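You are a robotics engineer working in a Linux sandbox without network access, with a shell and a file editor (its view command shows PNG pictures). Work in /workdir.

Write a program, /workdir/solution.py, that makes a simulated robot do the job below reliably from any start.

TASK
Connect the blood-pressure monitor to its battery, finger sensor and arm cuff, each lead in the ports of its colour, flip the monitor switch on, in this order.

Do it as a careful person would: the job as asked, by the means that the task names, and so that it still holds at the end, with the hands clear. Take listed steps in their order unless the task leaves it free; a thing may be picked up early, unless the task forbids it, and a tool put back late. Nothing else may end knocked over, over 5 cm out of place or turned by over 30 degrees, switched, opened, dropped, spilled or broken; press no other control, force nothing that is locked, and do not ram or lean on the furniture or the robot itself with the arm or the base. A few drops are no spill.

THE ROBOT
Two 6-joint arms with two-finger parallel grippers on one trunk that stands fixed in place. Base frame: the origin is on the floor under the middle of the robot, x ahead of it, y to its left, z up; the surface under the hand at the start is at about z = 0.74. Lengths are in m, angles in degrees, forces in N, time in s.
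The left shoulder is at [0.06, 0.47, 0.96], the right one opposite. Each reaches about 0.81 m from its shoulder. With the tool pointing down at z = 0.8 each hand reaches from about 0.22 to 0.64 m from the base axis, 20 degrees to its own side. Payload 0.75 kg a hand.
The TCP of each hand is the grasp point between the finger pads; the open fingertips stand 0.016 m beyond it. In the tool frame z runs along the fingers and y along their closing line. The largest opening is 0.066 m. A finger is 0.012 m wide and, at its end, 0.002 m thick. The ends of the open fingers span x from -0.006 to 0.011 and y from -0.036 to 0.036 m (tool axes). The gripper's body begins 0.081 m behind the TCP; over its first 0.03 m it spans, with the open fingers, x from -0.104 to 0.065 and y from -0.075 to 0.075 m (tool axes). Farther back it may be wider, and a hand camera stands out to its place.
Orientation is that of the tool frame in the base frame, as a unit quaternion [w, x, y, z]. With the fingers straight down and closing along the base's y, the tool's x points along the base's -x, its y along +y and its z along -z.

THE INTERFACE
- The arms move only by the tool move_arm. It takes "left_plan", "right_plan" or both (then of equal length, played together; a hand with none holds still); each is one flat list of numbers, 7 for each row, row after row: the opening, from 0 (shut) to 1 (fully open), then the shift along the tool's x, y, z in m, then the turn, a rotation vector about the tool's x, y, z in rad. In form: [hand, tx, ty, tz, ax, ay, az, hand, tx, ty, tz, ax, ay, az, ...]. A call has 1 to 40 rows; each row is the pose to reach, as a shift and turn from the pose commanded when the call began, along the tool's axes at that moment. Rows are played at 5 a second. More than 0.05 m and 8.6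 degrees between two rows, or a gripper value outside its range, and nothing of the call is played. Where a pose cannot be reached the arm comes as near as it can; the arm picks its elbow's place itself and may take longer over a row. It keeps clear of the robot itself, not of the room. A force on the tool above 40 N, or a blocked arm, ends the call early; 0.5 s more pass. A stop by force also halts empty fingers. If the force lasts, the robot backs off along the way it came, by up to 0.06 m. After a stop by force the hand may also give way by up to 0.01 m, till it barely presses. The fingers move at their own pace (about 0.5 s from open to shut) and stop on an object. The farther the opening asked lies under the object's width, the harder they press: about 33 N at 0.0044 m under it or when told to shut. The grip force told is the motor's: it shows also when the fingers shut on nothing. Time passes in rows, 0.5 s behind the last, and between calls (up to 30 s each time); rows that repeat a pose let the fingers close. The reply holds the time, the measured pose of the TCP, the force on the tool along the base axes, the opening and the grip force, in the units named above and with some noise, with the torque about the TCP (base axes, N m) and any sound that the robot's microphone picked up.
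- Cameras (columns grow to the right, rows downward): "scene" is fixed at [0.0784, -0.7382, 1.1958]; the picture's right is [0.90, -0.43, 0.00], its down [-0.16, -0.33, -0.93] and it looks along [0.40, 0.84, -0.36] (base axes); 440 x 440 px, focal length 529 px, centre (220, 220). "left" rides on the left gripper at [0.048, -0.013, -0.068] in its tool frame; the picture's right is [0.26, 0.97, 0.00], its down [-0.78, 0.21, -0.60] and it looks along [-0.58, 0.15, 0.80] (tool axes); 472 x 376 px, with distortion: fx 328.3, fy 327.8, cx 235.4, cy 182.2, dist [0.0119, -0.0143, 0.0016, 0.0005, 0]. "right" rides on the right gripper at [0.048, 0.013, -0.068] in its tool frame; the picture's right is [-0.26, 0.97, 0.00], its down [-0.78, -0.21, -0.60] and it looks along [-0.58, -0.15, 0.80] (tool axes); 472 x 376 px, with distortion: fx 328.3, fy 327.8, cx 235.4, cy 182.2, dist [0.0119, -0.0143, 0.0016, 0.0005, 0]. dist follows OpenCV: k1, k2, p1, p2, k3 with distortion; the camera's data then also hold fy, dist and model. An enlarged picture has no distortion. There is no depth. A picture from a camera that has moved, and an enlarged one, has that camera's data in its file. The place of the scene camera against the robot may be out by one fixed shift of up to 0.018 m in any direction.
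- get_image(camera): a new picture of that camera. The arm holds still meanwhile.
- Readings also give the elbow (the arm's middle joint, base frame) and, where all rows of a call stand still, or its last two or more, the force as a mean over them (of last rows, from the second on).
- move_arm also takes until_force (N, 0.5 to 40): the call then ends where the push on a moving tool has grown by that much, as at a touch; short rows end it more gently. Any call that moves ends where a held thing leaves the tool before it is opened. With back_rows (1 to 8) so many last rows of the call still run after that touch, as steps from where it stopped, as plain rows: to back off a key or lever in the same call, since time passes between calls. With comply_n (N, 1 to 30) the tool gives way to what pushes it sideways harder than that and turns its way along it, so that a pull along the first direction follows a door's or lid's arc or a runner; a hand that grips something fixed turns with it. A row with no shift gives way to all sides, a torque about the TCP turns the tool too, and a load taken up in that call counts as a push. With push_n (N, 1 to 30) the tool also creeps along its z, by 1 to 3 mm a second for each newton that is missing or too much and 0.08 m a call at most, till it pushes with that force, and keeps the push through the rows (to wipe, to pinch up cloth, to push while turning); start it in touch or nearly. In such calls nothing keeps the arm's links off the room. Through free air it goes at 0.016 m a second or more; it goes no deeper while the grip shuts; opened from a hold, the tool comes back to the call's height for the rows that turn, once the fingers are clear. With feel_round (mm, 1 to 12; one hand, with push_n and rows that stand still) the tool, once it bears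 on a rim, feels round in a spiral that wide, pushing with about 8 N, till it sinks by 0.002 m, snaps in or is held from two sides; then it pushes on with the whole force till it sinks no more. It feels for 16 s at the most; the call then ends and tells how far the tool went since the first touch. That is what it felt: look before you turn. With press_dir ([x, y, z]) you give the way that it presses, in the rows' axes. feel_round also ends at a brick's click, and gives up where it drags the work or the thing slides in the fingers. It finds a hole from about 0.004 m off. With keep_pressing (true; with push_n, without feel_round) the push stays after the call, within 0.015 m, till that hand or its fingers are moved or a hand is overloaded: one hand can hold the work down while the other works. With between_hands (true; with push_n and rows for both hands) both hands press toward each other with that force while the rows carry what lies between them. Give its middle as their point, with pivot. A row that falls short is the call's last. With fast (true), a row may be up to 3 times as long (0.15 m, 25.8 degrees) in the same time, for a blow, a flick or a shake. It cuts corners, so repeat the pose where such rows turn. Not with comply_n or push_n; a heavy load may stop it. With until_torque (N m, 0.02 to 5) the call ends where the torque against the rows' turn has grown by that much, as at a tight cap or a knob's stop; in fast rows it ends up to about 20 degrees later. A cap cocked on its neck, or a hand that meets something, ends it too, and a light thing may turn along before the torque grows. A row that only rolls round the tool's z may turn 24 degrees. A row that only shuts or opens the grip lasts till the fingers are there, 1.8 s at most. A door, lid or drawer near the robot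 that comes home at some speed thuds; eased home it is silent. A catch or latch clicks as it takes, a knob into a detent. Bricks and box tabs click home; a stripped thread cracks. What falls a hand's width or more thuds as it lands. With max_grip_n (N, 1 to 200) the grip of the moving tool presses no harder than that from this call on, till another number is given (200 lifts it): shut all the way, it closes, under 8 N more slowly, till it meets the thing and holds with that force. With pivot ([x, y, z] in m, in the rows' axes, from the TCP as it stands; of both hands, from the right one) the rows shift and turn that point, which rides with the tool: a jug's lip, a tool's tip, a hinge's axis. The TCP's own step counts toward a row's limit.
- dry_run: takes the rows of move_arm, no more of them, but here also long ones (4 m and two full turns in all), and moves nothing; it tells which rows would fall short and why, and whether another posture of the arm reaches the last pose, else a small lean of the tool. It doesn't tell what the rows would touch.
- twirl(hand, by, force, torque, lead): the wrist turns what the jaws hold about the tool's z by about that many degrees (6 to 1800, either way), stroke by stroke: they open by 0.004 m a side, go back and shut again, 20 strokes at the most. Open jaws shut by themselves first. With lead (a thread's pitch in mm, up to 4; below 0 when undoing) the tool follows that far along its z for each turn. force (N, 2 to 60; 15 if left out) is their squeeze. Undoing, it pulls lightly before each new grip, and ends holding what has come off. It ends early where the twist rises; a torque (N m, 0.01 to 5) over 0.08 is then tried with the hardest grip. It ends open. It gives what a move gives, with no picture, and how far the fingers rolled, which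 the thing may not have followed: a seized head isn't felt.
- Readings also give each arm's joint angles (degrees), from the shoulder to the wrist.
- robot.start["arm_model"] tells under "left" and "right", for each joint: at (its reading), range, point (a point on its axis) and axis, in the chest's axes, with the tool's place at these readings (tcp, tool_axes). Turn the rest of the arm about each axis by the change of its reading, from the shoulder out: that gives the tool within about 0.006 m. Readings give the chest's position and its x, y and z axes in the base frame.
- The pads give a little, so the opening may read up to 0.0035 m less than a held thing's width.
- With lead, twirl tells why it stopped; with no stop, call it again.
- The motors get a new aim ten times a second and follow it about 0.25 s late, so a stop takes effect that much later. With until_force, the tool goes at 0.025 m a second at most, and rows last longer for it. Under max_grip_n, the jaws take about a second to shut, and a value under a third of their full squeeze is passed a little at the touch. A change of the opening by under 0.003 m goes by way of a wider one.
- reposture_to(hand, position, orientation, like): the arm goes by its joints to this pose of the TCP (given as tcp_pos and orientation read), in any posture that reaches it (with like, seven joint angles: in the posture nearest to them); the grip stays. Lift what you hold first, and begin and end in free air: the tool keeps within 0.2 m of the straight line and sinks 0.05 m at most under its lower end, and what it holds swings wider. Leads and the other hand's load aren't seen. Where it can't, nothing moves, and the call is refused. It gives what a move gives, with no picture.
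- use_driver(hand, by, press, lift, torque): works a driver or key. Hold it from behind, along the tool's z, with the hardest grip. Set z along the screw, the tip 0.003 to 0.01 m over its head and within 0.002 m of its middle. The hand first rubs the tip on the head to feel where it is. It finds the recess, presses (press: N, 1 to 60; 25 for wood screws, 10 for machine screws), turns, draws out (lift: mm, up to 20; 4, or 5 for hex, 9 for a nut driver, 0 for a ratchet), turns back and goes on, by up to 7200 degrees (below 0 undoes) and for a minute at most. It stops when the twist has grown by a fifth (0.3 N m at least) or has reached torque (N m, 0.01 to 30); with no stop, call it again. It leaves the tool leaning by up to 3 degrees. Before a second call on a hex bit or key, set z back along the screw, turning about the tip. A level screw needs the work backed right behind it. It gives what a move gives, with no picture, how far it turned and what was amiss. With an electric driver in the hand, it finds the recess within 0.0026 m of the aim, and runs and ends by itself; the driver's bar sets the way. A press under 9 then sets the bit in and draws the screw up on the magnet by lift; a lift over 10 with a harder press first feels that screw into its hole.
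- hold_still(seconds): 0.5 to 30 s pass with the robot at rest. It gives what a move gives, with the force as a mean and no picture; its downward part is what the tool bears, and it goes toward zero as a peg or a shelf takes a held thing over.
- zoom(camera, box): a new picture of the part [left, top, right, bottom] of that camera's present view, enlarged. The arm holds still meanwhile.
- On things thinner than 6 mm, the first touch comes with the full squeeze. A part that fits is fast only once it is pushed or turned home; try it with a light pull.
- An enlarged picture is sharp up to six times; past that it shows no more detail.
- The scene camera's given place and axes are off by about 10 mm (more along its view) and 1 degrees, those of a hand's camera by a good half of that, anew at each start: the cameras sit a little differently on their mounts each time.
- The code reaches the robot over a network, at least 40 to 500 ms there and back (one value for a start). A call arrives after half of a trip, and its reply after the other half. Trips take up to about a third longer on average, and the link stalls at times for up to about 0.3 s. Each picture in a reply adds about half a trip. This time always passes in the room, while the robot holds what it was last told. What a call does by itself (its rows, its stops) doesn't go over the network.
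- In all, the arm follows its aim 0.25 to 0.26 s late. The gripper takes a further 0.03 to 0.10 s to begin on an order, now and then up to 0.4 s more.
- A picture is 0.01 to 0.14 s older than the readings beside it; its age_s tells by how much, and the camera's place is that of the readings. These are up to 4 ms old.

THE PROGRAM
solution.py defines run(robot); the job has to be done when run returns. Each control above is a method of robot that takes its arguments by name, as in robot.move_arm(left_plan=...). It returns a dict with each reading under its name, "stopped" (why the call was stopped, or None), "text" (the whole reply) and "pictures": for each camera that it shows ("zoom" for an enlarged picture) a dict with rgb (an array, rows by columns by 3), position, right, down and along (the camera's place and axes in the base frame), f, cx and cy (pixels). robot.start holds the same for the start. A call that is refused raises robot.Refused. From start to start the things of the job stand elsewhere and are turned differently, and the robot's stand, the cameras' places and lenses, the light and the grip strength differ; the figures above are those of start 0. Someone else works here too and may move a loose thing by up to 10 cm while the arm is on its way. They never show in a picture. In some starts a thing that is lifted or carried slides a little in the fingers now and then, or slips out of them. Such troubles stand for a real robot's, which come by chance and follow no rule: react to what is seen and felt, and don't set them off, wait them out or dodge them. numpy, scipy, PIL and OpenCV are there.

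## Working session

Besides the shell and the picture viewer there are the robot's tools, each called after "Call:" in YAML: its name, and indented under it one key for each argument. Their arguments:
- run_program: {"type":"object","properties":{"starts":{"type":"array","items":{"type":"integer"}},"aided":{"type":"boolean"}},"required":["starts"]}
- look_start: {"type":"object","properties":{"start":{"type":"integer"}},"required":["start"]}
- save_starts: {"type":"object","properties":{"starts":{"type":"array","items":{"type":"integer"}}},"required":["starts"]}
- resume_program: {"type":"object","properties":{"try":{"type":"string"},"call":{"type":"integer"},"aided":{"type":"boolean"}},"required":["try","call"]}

Start 0 reads:
time_s: 0.0
left_tcp_pos: [0.3372, 0.1084, 1.0311]
left_orientation: [-0.004, 0.001, 1.0, 0.005]
left_wrist_force: [-0.3, 1.2, -0.6]
left_torque: [-0.02, -0.01, 0.0]
left_finger_gap: 0.0659
left_grip_force: 0.1
left_joint angles: [52.5, 19.9, 0.0, 68.4, 0.0, 92.4, 52.4]
left_elbow: [0.1563, 0.3442, 1.2219]
right_tcp_pos: [0.3225, -0.1471, 1.0313]
right_orientation: [-0.004, -0.001, 1.0, -0.004]
right_wrist_force: [0.2, -0.3, 0.2]
right_torque: [-0.02, 0.04, -0.02]
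right_finger_gap: 0.0659
right_grip_force: 0.1
right_joint angles: [50.9, 11.6, 0.0, 80.5, 0.1, 88.6, 50.7]
right_elbow: [0.1351, -0.3771, 1.2394]
chest position: [-0.0001, -0.0001, 0.96]
chest axes: [[1.0, 0.0, 0.0], [0.0, 1.0, 0.0], [0.0, 0.0, 1.0]]
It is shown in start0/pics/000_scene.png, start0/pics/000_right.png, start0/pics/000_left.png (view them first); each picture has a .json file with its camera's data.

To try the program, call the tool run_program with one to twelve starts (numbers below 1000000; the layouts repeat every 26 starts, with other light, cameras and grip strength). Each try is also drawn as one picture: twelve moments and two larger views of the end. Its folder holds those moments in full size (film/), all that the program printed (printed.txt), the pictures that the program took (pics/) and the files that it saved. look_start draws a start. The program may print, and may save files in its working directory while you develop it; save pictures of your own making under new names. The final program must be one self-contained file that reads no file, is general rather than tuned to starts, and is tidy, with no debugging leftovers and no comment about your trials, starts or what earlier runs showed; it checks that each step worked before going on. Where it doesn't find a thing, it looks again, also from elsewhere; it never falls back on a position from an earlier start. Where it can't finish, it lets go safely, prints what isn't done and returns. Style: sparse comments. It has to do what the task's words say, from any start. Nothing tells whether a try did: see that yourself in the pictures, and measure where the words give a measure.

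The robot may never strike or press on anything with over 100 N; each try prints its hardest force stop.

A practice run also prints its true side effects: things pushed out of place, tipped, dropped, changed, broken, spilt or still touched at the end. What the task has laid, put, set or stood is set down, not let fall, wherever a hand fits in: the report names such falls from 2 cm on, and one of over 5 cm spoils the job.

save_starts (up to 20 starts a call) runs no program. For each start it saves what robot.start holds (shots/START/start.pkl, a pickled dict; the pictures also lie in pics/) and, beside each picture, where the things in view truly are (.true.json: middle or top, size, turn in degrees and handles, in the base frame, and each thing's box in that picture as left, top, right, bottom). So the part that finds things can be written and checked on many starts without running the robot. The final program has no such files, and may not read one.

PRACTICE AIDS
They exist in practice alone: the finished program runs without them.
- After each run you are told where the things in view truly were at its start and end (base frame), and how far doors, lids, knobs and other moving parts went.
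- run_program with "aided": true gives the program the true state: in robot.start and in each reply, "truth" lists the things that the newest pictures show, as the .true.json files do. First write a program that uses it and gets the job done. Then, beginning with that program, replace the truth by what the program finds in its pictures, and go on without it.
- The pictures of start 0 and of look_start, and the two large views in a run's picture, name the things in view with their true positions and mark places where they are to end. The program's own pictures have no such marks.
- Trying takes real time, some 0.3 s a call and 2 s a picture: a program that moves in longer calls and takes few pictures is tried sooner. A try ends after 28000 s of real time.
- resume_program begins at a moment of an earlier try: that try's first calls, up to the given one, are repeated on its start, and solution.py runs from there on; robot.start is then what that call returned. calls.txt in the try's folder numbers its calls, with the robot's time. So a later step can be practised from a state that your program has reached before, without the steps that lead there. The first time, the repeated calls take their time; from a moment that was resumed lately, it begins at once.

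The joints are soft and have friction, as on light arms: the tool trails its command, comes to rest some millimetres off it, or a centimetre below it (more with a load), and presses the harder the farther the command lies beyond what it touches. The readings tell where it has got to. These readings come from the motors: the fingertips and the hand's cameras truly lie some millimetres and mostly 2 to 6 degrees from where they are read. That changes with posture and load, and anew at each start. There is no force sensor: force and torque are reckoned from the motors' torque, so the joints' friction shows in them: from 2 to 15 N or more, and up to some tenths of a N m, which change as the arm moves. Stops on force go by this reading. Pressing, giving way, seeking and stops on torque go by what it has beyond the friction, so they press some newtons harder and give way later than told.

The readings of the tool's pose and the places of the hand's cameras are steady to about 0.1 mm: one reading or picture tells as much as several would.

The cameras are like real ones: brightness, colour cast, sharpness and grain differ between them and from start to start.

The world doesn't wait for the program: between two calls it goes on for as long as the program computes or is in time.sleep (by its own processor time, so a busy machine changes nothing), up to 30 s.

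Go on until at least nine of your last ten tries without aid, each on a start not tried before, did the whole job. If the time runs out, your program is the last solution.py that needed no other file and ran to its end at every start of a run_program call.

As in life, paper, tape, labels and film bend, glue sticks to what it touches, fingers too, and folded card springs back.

```bash
cd /workdir; ls -laR . | head -50; cat start0/pics/*.json; nproc; free -g; python3 -c "import cv2, numpy, scipy; print(cv2.__version__, numpy.__version__, scipy.__version__)"; pip list 2>/dev/null
```

```text
.:
total 16
drwxr-xr-x  4 agent agent 4096 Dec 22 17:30 .
drwxr-xr-x 22 root  root  4096 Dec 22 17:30 ..
drwxr-xr-x  2 agent agent 4096 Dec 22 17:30 pics
drwxr-xr-x  3 agent agent 4096 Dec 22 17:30 start0

./pics:
total 8
drwxr-xr-x 2 agent agent 4096 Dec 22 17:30 .
drwxr-xr-x 4 agent agent 4096 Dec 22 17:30 ..

./start0:
total 12
drwxr-xr-x 3 agent agent 4096 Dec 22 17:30 .
drwxr-xr-x 4 agent agent 4096 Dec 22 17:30 ..
drwxr-xr-x 2 agent agent 4096 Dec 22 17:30 pics

./start0/pics:
total 680
drwxr-xr-x 2 agent agent   4096 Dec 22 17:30 .
drwxr-xr-x 3 agent agent   4096 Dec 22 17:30 ..
-rw-r--r-- 1 agent agent    273 Jan  1  1970 000_left.json
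-rw-r--r-- 1 agent agent 217434 Jan  1  1970 000_left.png
-rw-r--r-- 1 agent agent    279 Jan  1  1970 000_right.json
-rw-r--r-- 1 agent agent 203371 Jan  1  1970 000_right.png
-rw-r--r-- 1 agent agent    197 Jan  1  1970 000_scene.json
-rw-r--r-- 1 agent agent 248844 Jan  1  1970 000_scene.png
{"position": [0.2903, 0.0951, 1.0993], "right": [-0.2542, 0.9671, 0.011], "down": [0.78, 0.1982, 0.5936], "along": [0.5718, 0.1595, -0.8047], "f": 328.3, "cx": 235.4, "cy": 182.2, "fy": 327.8, "dist": [0.0119, -0.0143, 0.0016, 0.0005, 0], "model": "radial", "age_s": 0.043}{"position": [0.2755, -0.1333, 1.0998], "right": [0.2554, 0.9668, -0.0104], "down": [0.7803, -0.1997, 0.5926], "along": [0.5708, -0.1594, -0.8054], "f": 328.3, "cx": 235.4, "cy": 182.2, "fy": 327.8, "dist": [0.0119, -0.0143, 0.0016, 0.0005, 0], "model": "radial", "age_s": 0.034}{"position": [0.0784, -0.7382, 1.1958], "right": [0.901, -0.4339, 0.0], "down": [-0.1565, -0.325, -0.9327], "along": [0.4047, 0.8403, -0.3607], "f": 528.9, "cx": 220.0, "cy": 220.0, "age_s": 0.041}2
               total        used        free      shared  buff/cache   available
Mem:               3           0           3           0           0           3
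Swap:              0           0           0
4.12.0 2.3.5 1.16.1
```

View /workdir/start0/pics/000_scene.png

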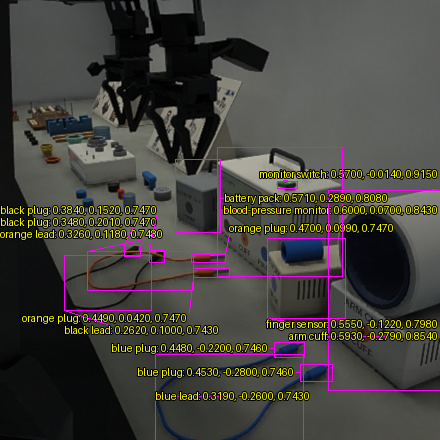

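View /workdir/start0/pics/000_right.png

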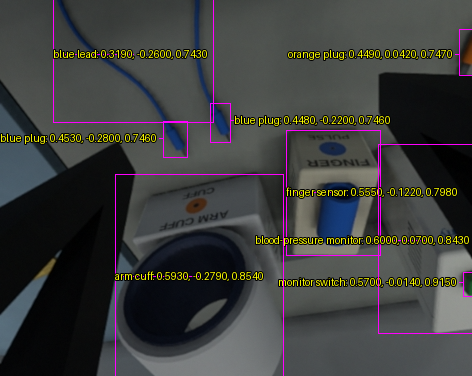

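View /workdir/start0/pics/000_left.png

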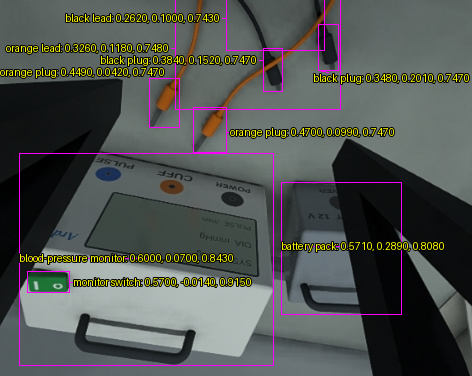

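Call:
save_starts:
  starts: [0,1,2,3,4,5,6,7,8,9,10,11,12,13,14,15,16,17,18,19]

```text
shots/0: start.pkl, pics/000_scene.true.json, pics/000_right.true.json, pics/000_left.true.json
shots/1: start.pkl, pics/000_scene.true.json, pics/000_right.true.json, pics/000_left.true.json
shots/2: start.pkl, pics/000_scene.true.json, pics/000_right.true.json, pics/000_left.true.json
shots/3: start.pkl, pics/000_scene.true.json, pics/000_right.true.json, pics/000_left.true.json
shots/4: start.pkl, pics/000_scene.true.json, pics/000_right.true.json, pics/000_left.true.json
shots/5: start.pkl, pics/000_scene.true.json, pics/000_right.true.json, pics/000_left.true.json
shots/6: start.pkl, pics/000_scene.true.json, pics/000_right.true.json, pics/000_left.true.json
shots/7: start.pkl, pics/000_scene.true.json, pics/000_right.true.json, pics/000_left.true.json
shots/8: start.pkl, pics/000_scene.true.json, pics/000_right.true.json, pics/000_left.true.json
shots/9: start.pkl, pics/000_scene.true.json, pics/000_right.true.json, pics/000_left.true.json
shots/10: start.pkl, pics/000_scene.true.json, pics/000_right.true.json, pics/000_left.true.json
shots/11: start.pkl, pics/000_scene.true.json, pics/000_right.true.json, pics/000_left.true.json
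shots/12: start.pkl, pics/000_scene.true.json, pics/000_right.true.json, pics/000_left.true.json
shots/13: start.pkl, pics/000_scene.true.json, pics/000_right.true.json, pics/000_left.true.json
shots/14: start.pkl, pics/000_scene.true.json, pics/000_right.true.json, pics/000_left.true.json
shots/15: start.pkl, pics/000_scene.true.json, pics/000_right.true.json, pics/000_left.true.json
shots/16: start.pkl, pics/000_scene.true.json, pics/000_right.true.json, pics/000_left.true.json
shots/17: start.pkl, pics/000_scene.true.json, pics/000_right.true.json, pics/000_left.true.json
shots/18: start.pkl, pics/000_scene.true.json, pics/000_right.true.json, pics/000_left.true.json
shots/19: start.pkl, pics/000_scene.true.json, pics/000_right.true.json, pics/000_left.true.json
```

Call:
save_starts:
  starts: [20,21,22,23,24,25]

```text
shots/20: start.pkl, pics/000_scene.true.json, pics/000_right.true.json, pics/000_left.true.json
shots/21: start.pkl, pics/000_scene.true.json, pics/000_right.true.json, pics/000_left.true.json
shots/22: start.pkl, pics/000_scene.true.json, pics/000_right.true.json, pics/000_left.true.json
shots/23: start.pkl, pics/000_scene.true.json, pics/000_right.true.json, pics/000_left.true.json
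shots/24: start.pkl, pics/000_scene.true.json, pics/000_right.true.json, pics/000_left.true.json
shots/25: start.pkl, pics/000_scene.true.json, pics/000_right.true.json, pics/000_left.true.json
```

```bash
cd /workdir; ls shots/0/pics; cat shots/0/pics/000_scene.true.json; echo; python3 -c "
import pickle
s=pickle.load(open('shots/0/start.pkl','rb'))
for k,v in s.items():
    if k=='pictures':
        for c,p in v.items():
            print(c,{a:(b if a!='rgb' else b.shape) for a,b in p.items()})
    else: print(k,':',v)
"
```

```text
000_left.json
000_left.png
000_left.true.json
000_right.json
000_right.png
000_right.true.json
000_scene.json
000_scene.png
000_scene.true.json
{"time_s": 0.0, "things": [{"name": "orange lead", "centre": [0.326, 0.118, 0.748], "corners": [[0.244, 0.101, 0.742], [0.419, 0.053, 0.747], [0.44, 0.11, 0.747], [0.275, 0.183, 0.75]], "top_z": 0.758, "box": [87, 251, 193, 290]}, {"name": "orange plug", "centre": [0.47, 0.099, 0.747], "size": [0.015, 0.015, 0.068], "yaw": -110.0, "tilt": 90, "foot_top_z": [0.74, 0.755], "box": [191, 254, 225, 262]}, {"name": "orange plug", "centre": [0.449, 0.042, 0.747], "size": [0.015, 0.015, 0.068], "yaw": -110.0, "tilt": 90, "foot_top_z": [0.74, 0.755], "box": [193, 268, 229, 277]}, {"name": "black lead", "centre": [0.262, 0.1, 0.743], "corners": [[0.184, 0.109, 0.742], [0.237, 0.023, 0.742], [0.366, 0.14, 0.747], [0.331, 0.188, 0.747]], "top_z": 0.747, "box": [64, 255, 151, 310]}, {"name": "black plug", "centre": [0.348, 0.201, 0.747], "size": [0.014, 0.014, 0.048], "yaw": -54.0, "tilt": 90, "foot_top_z": [0.74, 0.754], "box": [124, 245, 140, 256]}, {"name": "black plug", "centre": [0.384, 0.152, 0.747], "size": [0.014, 0.014, 0.048], "yaw": -54.0, "tilt": 90, "foot_top_z": [0.74, 0.754], "box": [149, 250, 164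, 262]}, {"name": "blue lead", "centre": [0.319, -0.26, 0.743], "corners": [[0.251, -0.305, 0.742], [0.429, -0.281, 0.746], [0.424, -0.222, 0.746], [0.257, -0.209, 0.742]], "top_z": 0.746, "box": [155, 354, 303, 440]}, {"name": "blue plug", "centre": [0.448, -0.22, 0.746], "size": [0.013, 0.013, 0.052], "yaw": -85.0, "tilt": 90, "foot_top_z": [0.74, 0.753], "box": [274, 342, 304, 357]}, {"name": "blue plug", "centre": [0.453, -0.28, 0.746], "size": [0.013, 0.013, 0.052], "yaw": -85.0, "tilt": 90, "foot_top_z": [0.74, 0.753], "box": [300, 364, 332, 381]}, {"name": "monitor switch", "centre": [0.57, -0.014, 0.915], "moves": "turns", "axis": [1.0, 0.0, 0.0], "pivot": [0.57, -0.015, 0.912], "now": -10.0, "shut_open": [-10.0, 10.0], "box": [277, 181, 297, 188]}, {"name": "finger sensor", "centre": [0.555, -0.122, 0.798], "size": [0.08, 0.13, 0.117], "yaw": -105.0, "tilt": 0, "foot_top_z": [0.74, 0.857], "box": [267, 238, 345, 318]}, {"name": "blood-pressure monitor", "centre": [0.6, 0.07, 0.843], "size": [0.24, 0.13, 0.207], "yaw": -90.0, "tilt": 0, "foot_top_z": [0.74, 0.947], "box": [217, 147, 342, 276]}, {"name": "arm cuff", "centre": [0.593, -0.279, 0.854], "size": [0.16, 0.13, 0.229], "yaw": -91.0, "tilt": 0, "foot_top_z": [0.74, 0.969], "box": [328, 190, 440, 390]}, {"name": "battery pack", "centre": [0.571, 0.289, 0.808], "size": [0.11, 0.13, 0.137], "yaw": -79.0, "tilt": 0, "foot_top_z": [0.74, 0.877], "box": [175, 159, 220, 232]}]}
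stopped : None
text : time_s: 0.0
left_tcp_pos: [0.3372, 0.1084, 1.0311]
left_orientation: [-0.004, 0.001, 1.0, 0.005]
left_wrist_force: [-0.3, 1.2, -0.6]
left_torque: [-0.02, -0.01, 0.0]
left_finger_gap: 0.0659
left_grip_force: 0.1
left_joint angles: [52.5, 19.9, 0.0, 68.4, 0.0, 92.4, 52.4]
left_elbow: [0.1563, 0.3442, 1.2219]
right_tcp_pos: [0.3225, -0.1471, 1.0313]
right_orientation: [-0.004, -0.001, 1.0, -0.004]
right_wrist_force: [0.2, -0.3, 0.2]
right_torque: [-0.02, 0.04, -0.02]
right_finger_gap: 0.0659
right_grip_force: 0.1
right_joint angles: [50.9, 11.6, 0.0, 80.5, 0.1, 88.6, 50.7]
right_elbow: [0.1351, -0.3771, 1.2394]
chest position: [-0.0001, -0.0001, 0.96]
chest axes: [[1.0, 0.0, 0.0], [0.0, 1.0, 0.0], [0.0, 0.0, 1.0]]
time_s : 0.0
left_tcp_pos : [0.3372, 0.1084, 1.0311]
left_orientation : [-0.004, 0.001, 1.0, 0.005]
left_wrist_force : [-0.3, 1.2, -0.6]
left_torque : [-0.02, -0.01, 0.0]
left_finger_gap : 0.0659
left_grip_force : 0.1
left_joint angles : [52.5, 19.9, 0.0, 68.4, 0.0, 92.4, 52.4]
left_elbow : [0.1563, 0.3442, 1.2219]
right_tcp_pos : [0.3225, -0.1471, 1.0313]
right_orientation : [-0.004, -0.001, 1.0, -0.004]
right_wrist_force : [0.2, -0.3, 0.2]
right_torque : [-0.02, 0.04, -0.02]
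right_finger_gap : 0.0659
right_grip_force : 0.1
right_joint angles : [50.9, 11.6, 0.0, 80.5, 0.1, 88.6, 50.7]
right_elbow : [0.1351, -0.3771, 1.2394]
chest position : [-0.0001, -0.0001, 0.96]
chest axes : [[1.0, 0.0, 0.0], [0.0, 1.0, 0.0], [0.0, 0.0, 1.0]]
scene {'position': array([ 0.0784, -0.7382,  1.1958]), 'right': array([ 0.901 , -0.4339,  0.    ]), 'down': array([-0.1565, -0.325 , -0.9327]), 'along': array([ 0.4047,  0.8403, -0.3607]), 'f': 528.9, 'cx': 220.0, 'cy': 220.0, 'age_s': 0.041, 'rgb': (440, 440, 3)}
right {'position': array([ 0.2755, -0.1333,  1.0998]), 'right': array([ 0.2554,  0.9668, -0.0104]), 'down': array([ 0.7803, -0.1997,  0.5926]), 'along': array([ 0.5708, -0.1594, -0.8054]), 'f': 328.3, 'cx': 235.4, 'cy': 182.2, 'fy': 327.8, 'dist': array([ 0.0119, -0.0143,  0.0016,  0.0005,  0.    ]), 'model': 'radial', 'age_s': 0.034, 'rgb': (376, 472, 3)}
left {'position': array([0.2903, 0.0951, 1.0993]), 'right': array([-0.2542,  0.9671,  0.011 ]), 'down': array([0.78  , 0.1982, 0.5936]), 'along': array([ 0.5718,  0.1595, -0.8047]), 'f': 328.3, 'cx': 235.4, 'cy': 182.2, 'fy': 327.8, 'dist': array([ 0.0119, -0.0143,  0.0016,  0.0005,  0.    ]), 'model': 'radial', 'age_s': 0.043, 'rgb': (376, 472, 3)}
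arm_model : {'left': {'at': [52.5, 19.91, 0.0, 68.36, 0.01, 92.43, 52.4], 'range': [[-175.0, 175.0], [-104.0, 70.0], [0.0, 0.0], [2.0, 178.0], [-175.0, 175.0], [-105.0, 126.0], [-175.0, 175.0]], 'point': [[0.06, 0.47, -0.048], [0.06, 0.47, 0.0], [0.06, 0.47, 0.0], [0.1563, 0.3445, 0.2618], [0.278, 0.1859, 0.2678], [0.3388, 0.1066, 0.2708], [0.338, 0.1076, 0.1661]], 'axis': [[0.0, 0.0, -1.0], [0.7934, 0.6088, 0.0], [0.0, 0.0, 0.0], [0.7934, 0.6088, 0.0], [-0.6085, 0.793, -0.0302], [0.7934, 0.6088, -0.0001], [0.0076, -0.0097, 0.9999]], 'slides': [False, False, False, False, False, False, False], 'tcp': [0.3374, 0.1085, 0.0711], 'tool_axes': [[-1.0, 0.001, 0.0068], [0.001, 1.0, 0.0097], [-0.0068, 0.0097, -0.9999]]}, 'right': {'at': [50.86, 11.61, 0.0, 80.48, 0.09, 88.62, 50.73], 'range': [[-175.0, 175.0], [-104.0, 70.0], [0.0, 0.0], [2.0, 178.0], [-175.0, 175.0], [-105.0, 126.0], [-175.0, 175.0]], 'point': [[0.06, -0.47, -0.0481], [0.06, -0.47, 0.0], [0.06, -0.47, 0.0], [0.1349, -0.3779, 0.2819], [0.2611, -0.2229, 0.2746], [0.3242, -0.1454, 0.2709], [0.3232, -0.1463, 0.1662]], 'axis': [[0.0, 0.0, 1.0], [-0.7756, 0.6312, 0.0], [0.0, 0.0, 0.0], [-0.7756, 0.6312, 0.0], [0.6308, 0.7751, -0.0365], [-0.7756, 0.6313, 0.0016], [-0.009, -0.0086, -0.9999]], 'slides': [False, False, False, False, False, False, False], 'tcp': [0.3225, -0.1471, 0.0712], 'tool_axes': [[-1.0, -0.0014, 0.0082], [-0.0015, 1.0, -0.0086], [-0.0082, -0.0086, -0.9999]]}}
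```

```bash
cd /workdir; mkdir -p dev; cat > dev/summ.py <<'E'
import json,glob,pickle,numpy as np
for i in range(26):
    th={}
    L=[]
    for c in ['scene','left','right']:
        for t in json.load(open(f'shots/{i}/pics/000_{c}.true.json'))['things']:
            k=(t['name'],tuple(t['centre']))
            if k not in th: th[k]=t
    s=pickle.load(open(f'shots/{i}/start.pkl','rb'))
    print('== start',i,s['left_tcp_pos'],s['right_tcp_pos'],s['chest position'],s['pictures']['scene']['position'],s['pictures']['left']['f'])
    for k,t in sorted(th.items()):
        if 'lead' in t['name']: continue
        print('  ',t['name'],t['centre'],t.get('size',''),t.get('yaw',''),t.get('axis',''),t.get('now',''),t.get('shut_open',''),t.get('pivot',''),t.get('foot_top_z',''))
E
python3 dev/summ.py | head -150
```

```text
== start 0 [0.3372, 0.1084, 1.0311] [0.3225, -0.1471, 1.0313] [-0.0001, -0.0001, 0.96] [ 0.0784 -0.7382  1.1958] 328.3
   arm cuff [0.593, -0.279, 0.854] [0.16, 0.13, 0.229] -91.0     [0.74, 0.969]
   battery pack [0.571, 0.289, 0.808] [0.11, 0.13, 0.137] -79.0     [0.74, 0.877]
   black plug [0.348, 0.201, 0.747] [0.014, 0.014, 0.048] -54.0     [0.74, 0.754]
   black plug [0.384, 0.152, 0.747] [0.014, 0.014, 0.048] -54.0     [0.74, 0.754]
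   blood-pressure monitor [0.6, 0.07, 0.843] [0.24, 0.13, 0.207] -90.0     [0.74, 0.947]
   blue plug [0.448, -0.22, 0.746] [0.013, 0.013, 0.052] -85.0     [0.74, 0.753]
   blue plug [0.453, -0.28, 0.746] [0.013, 0.013, 0.052] -85.0     [0.74, 0.753]
   finger sensor [0.555, -0.122, 0.798] [0.08, 0.13, 0.117] -105.0     [0.74, 0.857]
   monitor switch [0.57, -0.014, 0.915]   [1.0, 0.0, 0.0] -10.0 [-10.0, 10.0] [0.57, -0.015, 0.912] 
   orange plug [0.449, 0.042, 0.747] [0.015, 0.015, 0.068] -110.0     [0.74, 0.755]
   orange plug [0.47, 0.099, 0.747] [0.015, 0.015, 0.068] -110.0     [0.74, 0.755]
== start 1 [0.3436, 0.088, 1.0303] [0.303, -0.1842, 1.0786] [0.0, -0.0001, 0.9601] [ 0.2515 -0.7866  1.19  ] 328.3
   arm cuff [0.584, -0.283, 0.854] [0.16, 0.13, 0.229] -102.0     [0.74, 0.969]
   battery pack [0.585, 0.264, 0.808] [0.11, 0.13, 0.137] -89.0     [0.74, 0.877]
   black plug [0.42, 0.248, 0.747] [0.014, 0.014, 0.048] -54.0     [0.74, 0.754]
   black plug [0.455, 0.199, 0.747] [0.014, 0.014, 0.048] -54.0     [0.74, 0.754]
   blood-pressure monitor [0.6, 0.07, 0.843] [0.24, 0.13, 0.207] -90.0     [0.74, 0.947]
   blue plug [0.411, -0.227, 0.746] [0.013, 0.013, 0.052] -61.0     [0.74, 0.753]
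   blue plug [0.441, -0.279, 0.746] [0.013, 0.013, 0.052] -61.0     [0.74, 0.753]
   finger sensor [0.579, -0.116, 0.798] [0.08, 0.13, 0.117] -85.0     [0.74, 0.857]
   monitor switch [0.57, -0.014, 0.915]   [1.0, 0.0, 0.0] -10.0 [-10.0, 10.0] [0.57, -0.015, 0.912] 
   orange plug [0.425, -0.005, 0.747] [0.015, 0.015, 0.068] -53.0     [0.74, 0.755]
   orange plug [0.461, -0.053, 0.747] [0.015, 0.015, 0.068] -53.0     [0.74, 0.755]
== start 2 [0.2598, 0.1293, 1.0969] [0.3151, -0.1625, 1.1019] [0.0001, 0.0, 0.9601] [ 0.18   -0.7599  1.1918] 328.3
   arm cuff [0.568, -0.283, 0.854] [0.16, 0.13, 0.229] -95.0     [0.74, 0.969]
   black plug [0.44, 0.169, 0.747] [0.014, 0.014, 0.048] -109.0     [0.74, 0.754]
   black plug [0.46, 0.226, 0.747] [0.014, 0.014, 0.048] -103.0     [0.74, 0.754]
   blood-pressure monitor [0.585, 0.065, 0.843] [0.24, 0.13, 0.207] -89.0     [0.74, 0.947]
   blue plug [0.376, -0.115, 0.746] [0.013, 0.013, 0.052] -59.0     [0.74, 0.753]
   blue plug [0.407, -0.167, 0.746] [0.013, 0.013, 0.052] -59.0     [0.74, 0.753]
   finger sensor [0.546, -0.134, 0.798] [0.08, 0.13, 0.117] -91.0     [0.74, 0.857]
   monitor switch [0.556, -0.02, 0.915]   [1.0, 0.01, 0.0] -10.0 [-10.0, 10.0] [0.556, -0.021, 0.912] 
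   orange plug [0.414, 0.04, 0.747] [0.015, 0.015, 0.068] -116.0     [0.74, 0.755]
   orange plug [0.438, 0.095, 0.747] [0.015, 0.015, 0.068] -114.0     [0.739, 0.756]
== start 3 [0.3347, 0.1168, 1.0311] [0.3554, -0.221, 1.032] [-0.0, -0.0, 0.9601] [ 0.0087 -0.7135  1.2437] 328.3
   arm cuff [0.587, -0.279, 0.854] [0.16, 0.13, 0.229] -94.0     [0.74, 0.969]
   battery pack [0.6, 0.28, 0.808] [0.11, 0.13, 0.137] -90.0     [0.74, 0.877]
   black plug [0.464, 0.11, 0.747] [0.014, 0.014, 0.048] -94.0     [0.74, 0.754]
   black plug [0.468, 0.17, 0.747] [0.014, 0.014, 0.048] -94.0     [0.74, 0.754]
   blood-pressure monitor [0.585, 0.063, 0.843] [0.24, 0.13, 0.207] -93.0     [0.74, 0.947]
   blue plug [0.414, -0.297, 0.746] [0.013, 0.013, 0.052] -125.0     [0.74, 0.753]
   blue plug [0.449, -0.248, 0.746] [0.013, 0.013, 0.052] -126.0     [0.74, 0.753]
   finger sensor [0.6, -0.125, 0.798] [0.08, 0.13, 0.117] -90.0     [0.74, 0.857]
   monitor switch [0.551, -0.02, 0.915]   [1.0, -0.06, 0.0] -10.0 [-10.0, 10.0] [0.551, -0.02, 0.912] 
   orange plug [0.462, -0.093, 0.747] [0.015, 0.015, 0.068] -85.0     [0.739, 0.756]
   orange plug [0.462, -0.033, 0.747] [0.015, 0.015, 0.068] -88.0     [0.74, 0.755]
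== start 4 [0.3182, 0.1566, 1.0724] [0.3192, -0.1532, 1.0315] [-0.0, 0.0001, 0.9599] [0.0898 0.7548 1.184 ] 328.3
   arm cuff [0.59, -0.278, 0.854] [0.16, 0.13, 0.229] -92.0     [0.74, 0.969]
   battery pack [0.572, 0.292, 0.808] [0.11, 0.13, 0.137] -77.0     [0.74, 0.877]
   black plug [0.404, 0.257, 0.747] [0.014, 0.014, 0.048] -77.0     [0.74, 0.754]
   black plug [0.417, 0.2, 0.747] [0.014, 0.014, 0.048] -78.0     [0.739, 0.755]
   blood-pressure monitor [0.577, 0.068, 0.843] [0.24, 0.13, 0.207] -91.0     [0.74, 0.947]
   blue plug [0.373, -0.216, 0.746] [0.013, 0.013, 0.052] -116.0     [0.74, 0.753]
   blue plug [0.399, -0.162, 0.746] [0.013, 0.013, 0.052] -116.0     [0.74, 0.753]
   finger sensor [0.594, -0.114, 0.798] [0.08, 0.13, 0.117] -89.0     [0.74, 0.857]
   float dome [0.425, 0.46, 0.757] [0.032, 0.032, 0.034] 90.0     [0.74, 0.774]
   monitor switch [0.545, -0.016, 0.915]   [1.0, -0.02, 0.0] -10.0 [-10.0, 10.0] [0.545, -0.016, 0.912] 
   orange plug [0.395, 0.034, 0.747] [0.015, 0.015, 0.068] -111.0     [0.74, 0.755]
   orange plug [0.416, 0.09, 0.747] [0.015, 0.015, 0.068] -110.0     [0.74, 0.755]
== start 5 [0.3306, 0.1262, 1.0311] [0.3041, -0.1818, 1.0953] [-0.0003, 0.0, 0.9598] [0.1124 0.7516 1.1463] 328.3
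   arm cuff [0.584, -0.28, 0.854] [0.16, 0.13, 0.229] -88.0     [0.74, 0.969]
   battery pack [0.577, 0.277, 0.808] [0.11, 0.13, 0.137] -86.0     [0.74, 0.877]
   black plug [0.417, 0.211, 0.747] [0.014, 0.014, 0.048] -78.0     [0.74, 0.754]
   black plug [0.429, 0.154, 0.747] [0.014, 0.014, 0.048] -81.0     [0.739, 0.755]
   blood-pressure monitor [0.6, 0.07, 0.843] [0.24, 0.13, 0.207] -90.0     [0.74, 0.947]
   blue plug [0.408, -0.225, 0.746] [0.013, 0.013, 0.052] -112.0     [0.74, 0.753]
   blue plug [0.431, -0.169, 0.746] [0.013, 0.013, 0.052] -112.0     [0.74, 0.753]
   finger sensor [0.554, -0.131, 0.798] [0.08, 0.13, 0.117] -95.0     [0.74, 0.857]
   float dome [0.425, 0.46, 0.757] [0.032, 0.032, 0.034] 90.0     [0.74, 0.774]
   monitor switch [0.57, -0.014, 0.915]   [1.0, 0.0, 0.0] -10.0 [-10.0, 10.0] [0.57, -0.015, 0.912] 
   orange plug [0.425, -0.031, 0.747] [0.015, 0.015, 0.068] -119.0     [0.74, 0.755]
   orange plug [0.454, 0.022, 0.747] [0.015, 0.015, 0.068] -119.0     [0.74, 0.755]
== start 6 [0.2814, 0.0712, 1.0792] [0.4082, -0.2412, 1.0314] [0.0, -0.0001, 0.9599] [-0.2238 -0.5154  1.2707] 328.3
   arm cuff [0.593, -0.275, 0.854] [0.16, 0.13, 0.229] -94.0     [0.74, 0.969]
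   black plug [0.398, 0.188, 0.747] [0.014, 0.014, 0.048] -67.0     [0.74, 0.754]
   black plug [0.421, 0.132, 0.747] [0.014, 0.014, 0.048] -71.0     [0.74, 0.754]
   blood-pressure monitor [0.585, 0.081, 0.843] [0.24, 0.13, 0.207] -87.0     [0.74, 0.947]
   blue plug [0.412, -0.155, 0.746] [0.013, 0.013, 0.052] -58.0     [0.74, 0.753]
   blue plug [0.444, -0.206, 0.746] [0.013, 0.013, 0.052] -58.0     [0.74, 0.753]
   finger sensor [0.577, -0.112, 0.798] [0.08, 0.13, 0.117] -93.0     [0.74, 0.857]
   monitor switch [0.56, -0.005, 0.915]   [1.0, 0.06, 0.0] -10.0 [-10.0, 10.0] [0.56, -0.006, 0.912] 
   orange plug [0.418, -0.019, 0.747] [0.015, 0.015, 0.068] -92.0     [0.74, 0.755]
   orange plug [0.419, 0.04, 0.747] [0.015, 0.015, 0.068] -86.0     [0.739, 0.756]
== start 7 [0.3332, 0.1209, 1.0312] [0.2671, -0.1131, 1.0675] [0.0, -0.0001, 0.96] [ 0.2245 -0.6305  1.4402] 328.3
   arm cuff [0.579, -0.277, 0.854] [0.16, 0.13, 0.229] -101.0     [0.74, 0.969]
   battery pack [0.6, 0.28, 0.808] [0.11, 0.13, 0.137] -90.0     [0.74, 0.877]
   black plug [0.432, 0.169, 0.747] [0.014, 0.014, 0.048] -118.0     [0.74, 0.754]
   black plug [0.46, 0.222, 0.747] [0.014, 0.014, 0.048] -118.0     [0.74, 0.754]
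   blood-pressure monitor [0.6, 0.07, 0.843] [0.24, 0.13, 0.207] -90.0     [0.74, 0.947]
   blue plug [0.405, -0.215, 0.746] [0.013, 0.013, 0.052] -104.0     [0.74, 0.753]
   blue plug [0.419, -0.157, 0.746] [0.013, 0.013, 0.052] -104.0     [0.74, 0.753]
   finger sensor [0.6, -0.125, 0.798] [0.08, 0.13, 0.117] -90.0     [0.74, 0.857]
   float dome [0.425, 0.46, 0.757] [0.032, 0.032, 0.034] 90.0     [0.74, 0.774]
   monitor switch [0.57, -0.014, 0.915]   [1.0, 0.0, 0.0] -10.0 [-10.0, 10.0] [0.57, -0.015, 0.912] 
   orange plug [0.439, -0.081, 0.747] [0.015, 0.015, 0.068] -117.0     [0.74, 0.755]
   orange plug [0.467, -0.028, 0.747] [0.015, 0.015, 0.068] -117.0     [0.74, 0.755]
== start 8 [0.2695, 0.1081, 1.0886] [0.3077, -0.1752, 1.1054] [0.0001, -0.0002, 0.96] [ 0.1067 -0.7634  1.1055] 328.3
   arm cuff [0.575, -0.278, 0.854] [0.16, 0.13, 0.229] -85.0     [0.74, 0.969]
   black plug [0.439, 0.277, 0.747] [0.014, 0.014, 0.048] -86.0     [0.74, 0.754]
   black plug [0.443, 0.217, 0.747] [0.014, 0.014, 0.048] -86.0     [0.74, 0.754]
   blood-pressure monitor [0.6, 0.07, 0.843] [0.24, 0.13, 0.207] -90.0     [0.74, 0.947]
   blue plug [0.434, -0.196, 0.746] [0.013, 0.013, 0.052] -104.0     [0.74, 0.753]
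   blue plug [0.448, -0.138, 0.746] [0.013, 0.013, 0.052] -104.0     [0.74, 0.753]
   finger sensor [0.6, -0.125, 0.798] [0.08, 0.13, 0.117] -90.0     [0.74, 0.857]
   monitor switch [0.57, -0.014, 0.915]   [1.0, 0.0, 0.0] -10.0 [-10.0, 10.0] [0.57, -0.015, 0.912] 
   orange plug [0.391, 0.085, 0.747] [0.015, 0.015, 0.068] -61.0     [0.74, 0.755]
   orange plug [0.419, 0.032, 0.747] [0.015, 0.015, 0.068] -66.0     [0.739, 0.756]
== start 9 [0.2809, 0.0731, 1.0637] [0.3045, -0.1821, 1.1038] [0.0001, 0.0001, 0.96] [-0.1735 -0.489   1.366 ] 328.3
   arm cuff [0.575, -0.28, 0.854] [0.16, 0.13, 0.229] -97.0     [0.74, 0.969]
   black plug [0.409, 0.19, 0.747] [0.014, 0.014, 0.048] -78.0     [0.74, 0.754]
   black plug [0.429, 0.133, 0.747] [0.014, 0.014, 0.048] -74.0     [0.74, 0.754]
   blood-pressure monitor [0.583, 0.067, 0.843] [0.24, 0.13, 0.207] -86.0     [0.74, 0.947]
   blue plug [0.435, -0.207, 0.746] [0.013, 0.013, 0.052] -71.0     [0.74, 0.753]
   blue plug [0.455, -0.263, 0.746] [0.013, 0.013, 0.052] -71.0     [0.74, 0.753]
   finger sensor [0.527, -0.122, 0.798] [0.08, 0.13, 0.117] -86.0     [0.74, 0.857]
   monitor switch [0.558, -0.019, 0.915]   [1.0, 0.06, 0.0] -10.0 [-10.0, 10.0] [0.558, -0.02, 0.912] 
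   orange plug [0.386, 0.001, 0.747] [0.015, 0.015, 0.068] -121.0     [0.74, 0.755]
   orange plug [0.419, 0.052, 0.748] [0.015, 0.015, 0.068] -122.0     [0.738, 0.757]
== start 10 [0.3329, 0.1218, 1.0307] [0.3706, -0.1938, 1.0315] [-0.0, 0.0001, 0.9599] [ 0.1253 -0.7589  1.1511] 328.3
   arm cuff [0.576, -0.279, 0.854] [0.16, 0.13, 0.229] -102.0     [0.74, 0.969]
   battery pack [0.572, 0.261, 0.808] [0.11, 0.13, 0.137] -96.0     [0.74, 0.877]
   black plug [0.402, 0.255, 0.747] [0.014, 0.014, 0.048] -72.0     [0.74, 0.754]
   black plug [0.421, 0.198, 0.747] [0.014, 0.014, 0.048] -72.0     [0.74, 0.754]
   blood-pressure monitor [0.59, 0.063, 0.843] [0.24, 0.13, 0.207] -89.0     [0.74, 0.947]
   blue plug [0.413, -0.29, 0.746] [0.013, 0.013, 0.052] -102.0     [0.74, 0.753]
   blue plug [0.425, -0.231, 0.746] [0.013, 0.013, 0.052] -102.0     [0.74, 0.753]
   finger sensor [0.577, -0.119, 0.798] [0.08, 0.13, 0.117] -88.0     [0.74, 0.857]
   float dome [0.425, 0.46, 0.757] [0.032, 0.032, 0.034] 90.0     [0.74, 0.774]
   monitor switch [0.562, -0.022, 0.915]   [1.0, 0.01, 0.0] -10.0 [-10.0, 10.0] [0.562, -0.023, 0.912] 
   orange plug [0.442, -0.032, 0.747] [0.015, 0.015, 0.068] -107.0     [0.74, 0.755]
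   orange plug [0.46, 0.025, 0.747] [0.015, 0.015, 0.068] -107.0     [0.74, 0.755]
== start 11 [0.3305, 0.1279, 1.0308] [0.2658, -0.1158, 1.079] [0.0, 0.0, 0.9601] [0.1319 0.7869 1.1193] 328.3
   arm cuff [0.586, -0.271, 0.854] [0.16, 0.13, 0.229] -94.0     [0.74, 0.969]
   battery pack [0.563, 0.284, 0.808] [0.11, 0.13, 0.137] -99.0     [0.74, 0.877]
   black plug [0.457, 0.108, 0.747] [0.014, 0.014, 0.048] -99.0     [0.74, 0.754]
   black plug [0.467, 0.167, 0.747] [0.014, 0.014, 0.048] -99.0     [0.74, 0.754]
   blood-pressure monitor [0.593, 0.078, 0.843] [0.24, 0.13, 0.207] -90.0     [0.74, 0.947]
   blue plug [0.427, -0.259, 0.746] [0.013, 0.013, 0.052] -99.0     [0.74, 0.753]
   blue plug [0.437, -0.2, 0.746] [0.013, 0.013, 0.052] -99.0     [0.74, 0.753]
   finger sensor [0.567, -0.112, 0.798] [0.08, 0.13, 0.117] -84.0     [0.74, 0.857]
   float dome [0.425, 0.46, 0.757] [0.032, 0.032, 0.034] 90.0     [0.74, 0.774]
   monitor switch [0.563, -0.007, 0.915]   [1.0, 0.0, 0.0] -10.0 [-10.0, 10.0] [0.563, -0.007, 0.912] 
   orange plug [0.417, 0.047, 0.747] [0.015, 0.015, 0.068] -71.0     [0.74, 0.755]
   orange plug [0.436, -0.01, 0.747] [0.015, 0.015, 0.068] -71.0     [0.74, 0.755]
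== start 12 [0.3259, 0.1383, 1.0314] [0.3214, -0.1482, 1.0319] [-0.0, -0.0002, 0.96] [0.3063 0.7924 1.0746] 328.3
   arm cuff [0.577, -0.287, 0.854] [0.16, 0.13, 0.229] -97.0     [0.74, 0.969]
   battery pack [0.585, 0.277, 0.808] [0.11, 0.13, 0.137] -85.0     [0.74, 0.877]
   black plug [0.423, 0.165, 0.747] [0.014, 0.014, 0.048] -88.0     [0.74, 0.754]
   black plug [0.425, 0.105, 0.747] [0.014, 0.014, 0.048] -88.0     [0.74, 0.754]Traceback (most recent call last):
  File "/workdir/dev/summ.py", line 13, in <module>
    print('  ',t['name'],t['centre'],t.get('size',''),t.get('yaw',''),t.get('axis',''),t.get('now',''),t.get('shut_open',''),t.get('pivot',''),t.get('foot_top_z',''))
    ~~~~~^^^^^^^^^^^^^^^^^^^^^^^^^^^^^^^^^^^^^^^^^^^^^^^^^^^^^^^^^^^^^^^^^^^^^^^^^^^^^^^^^^^^^^^^^^^^^^^^^^^^^^^^^^^^^^^^^^^^^^^^^^^^^^^^^^^^^^^^^^^^^^^^^^^^^^^^^^^^^
BrokenPipeError: [Errno 32] Broken pipe
```

```bash
cd /workdir; cat > dev/mont.py <<'E'
import sys,cv2,numpy as np
def mont(files,cols,out,scale=1.0,labels=None):
    ims=[cv2.imread(f) if isinstance(f,str) else f for f in files]
    h=max(i.shape[0] for i in ims); w=max(i.shape[1] for i in ims)
    rows=(len(ims)+cols-1)//cols
    M=np.zeros((rows*h,cols*w,3),np.uint8)
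    for k,i in enumerate(ims):
        r,c=divmod(k,cols); M[r*h:r*h+i.shape[0],c*w:c*w+i.shape[1]]=i
        if labels: cv2.putText(M,str(labels[k]),(c*w+4,r*h+16),cv2.FONT_HERSHEY_SIMPLEX,0.55,(0,255,255),1)
    if scale!=1: M=cv2.resize(M,None,fx=scale,fy=scale,interpolation=cv2.INTER_AREA if scale<1 else cv2.INTER_CUBIC)
    cv2.imwrite(out,M)
if __name__=='__main__':
    mont(sys.argv[3:],int(sys.argv[2]),sys.argv[1],labels=[f.split('/')[-1] for f in sys.argv[3:]])
E
cd dev; python3 -c "
from mont import *
for a in range(0,12,4):
  mont([f'../shots/{i}/pics/000_{c}.png' for i in range(a,a+4) for c in ['scene','right','left']],3,f'm{a}.png')
"
```

```text
(no output)
```

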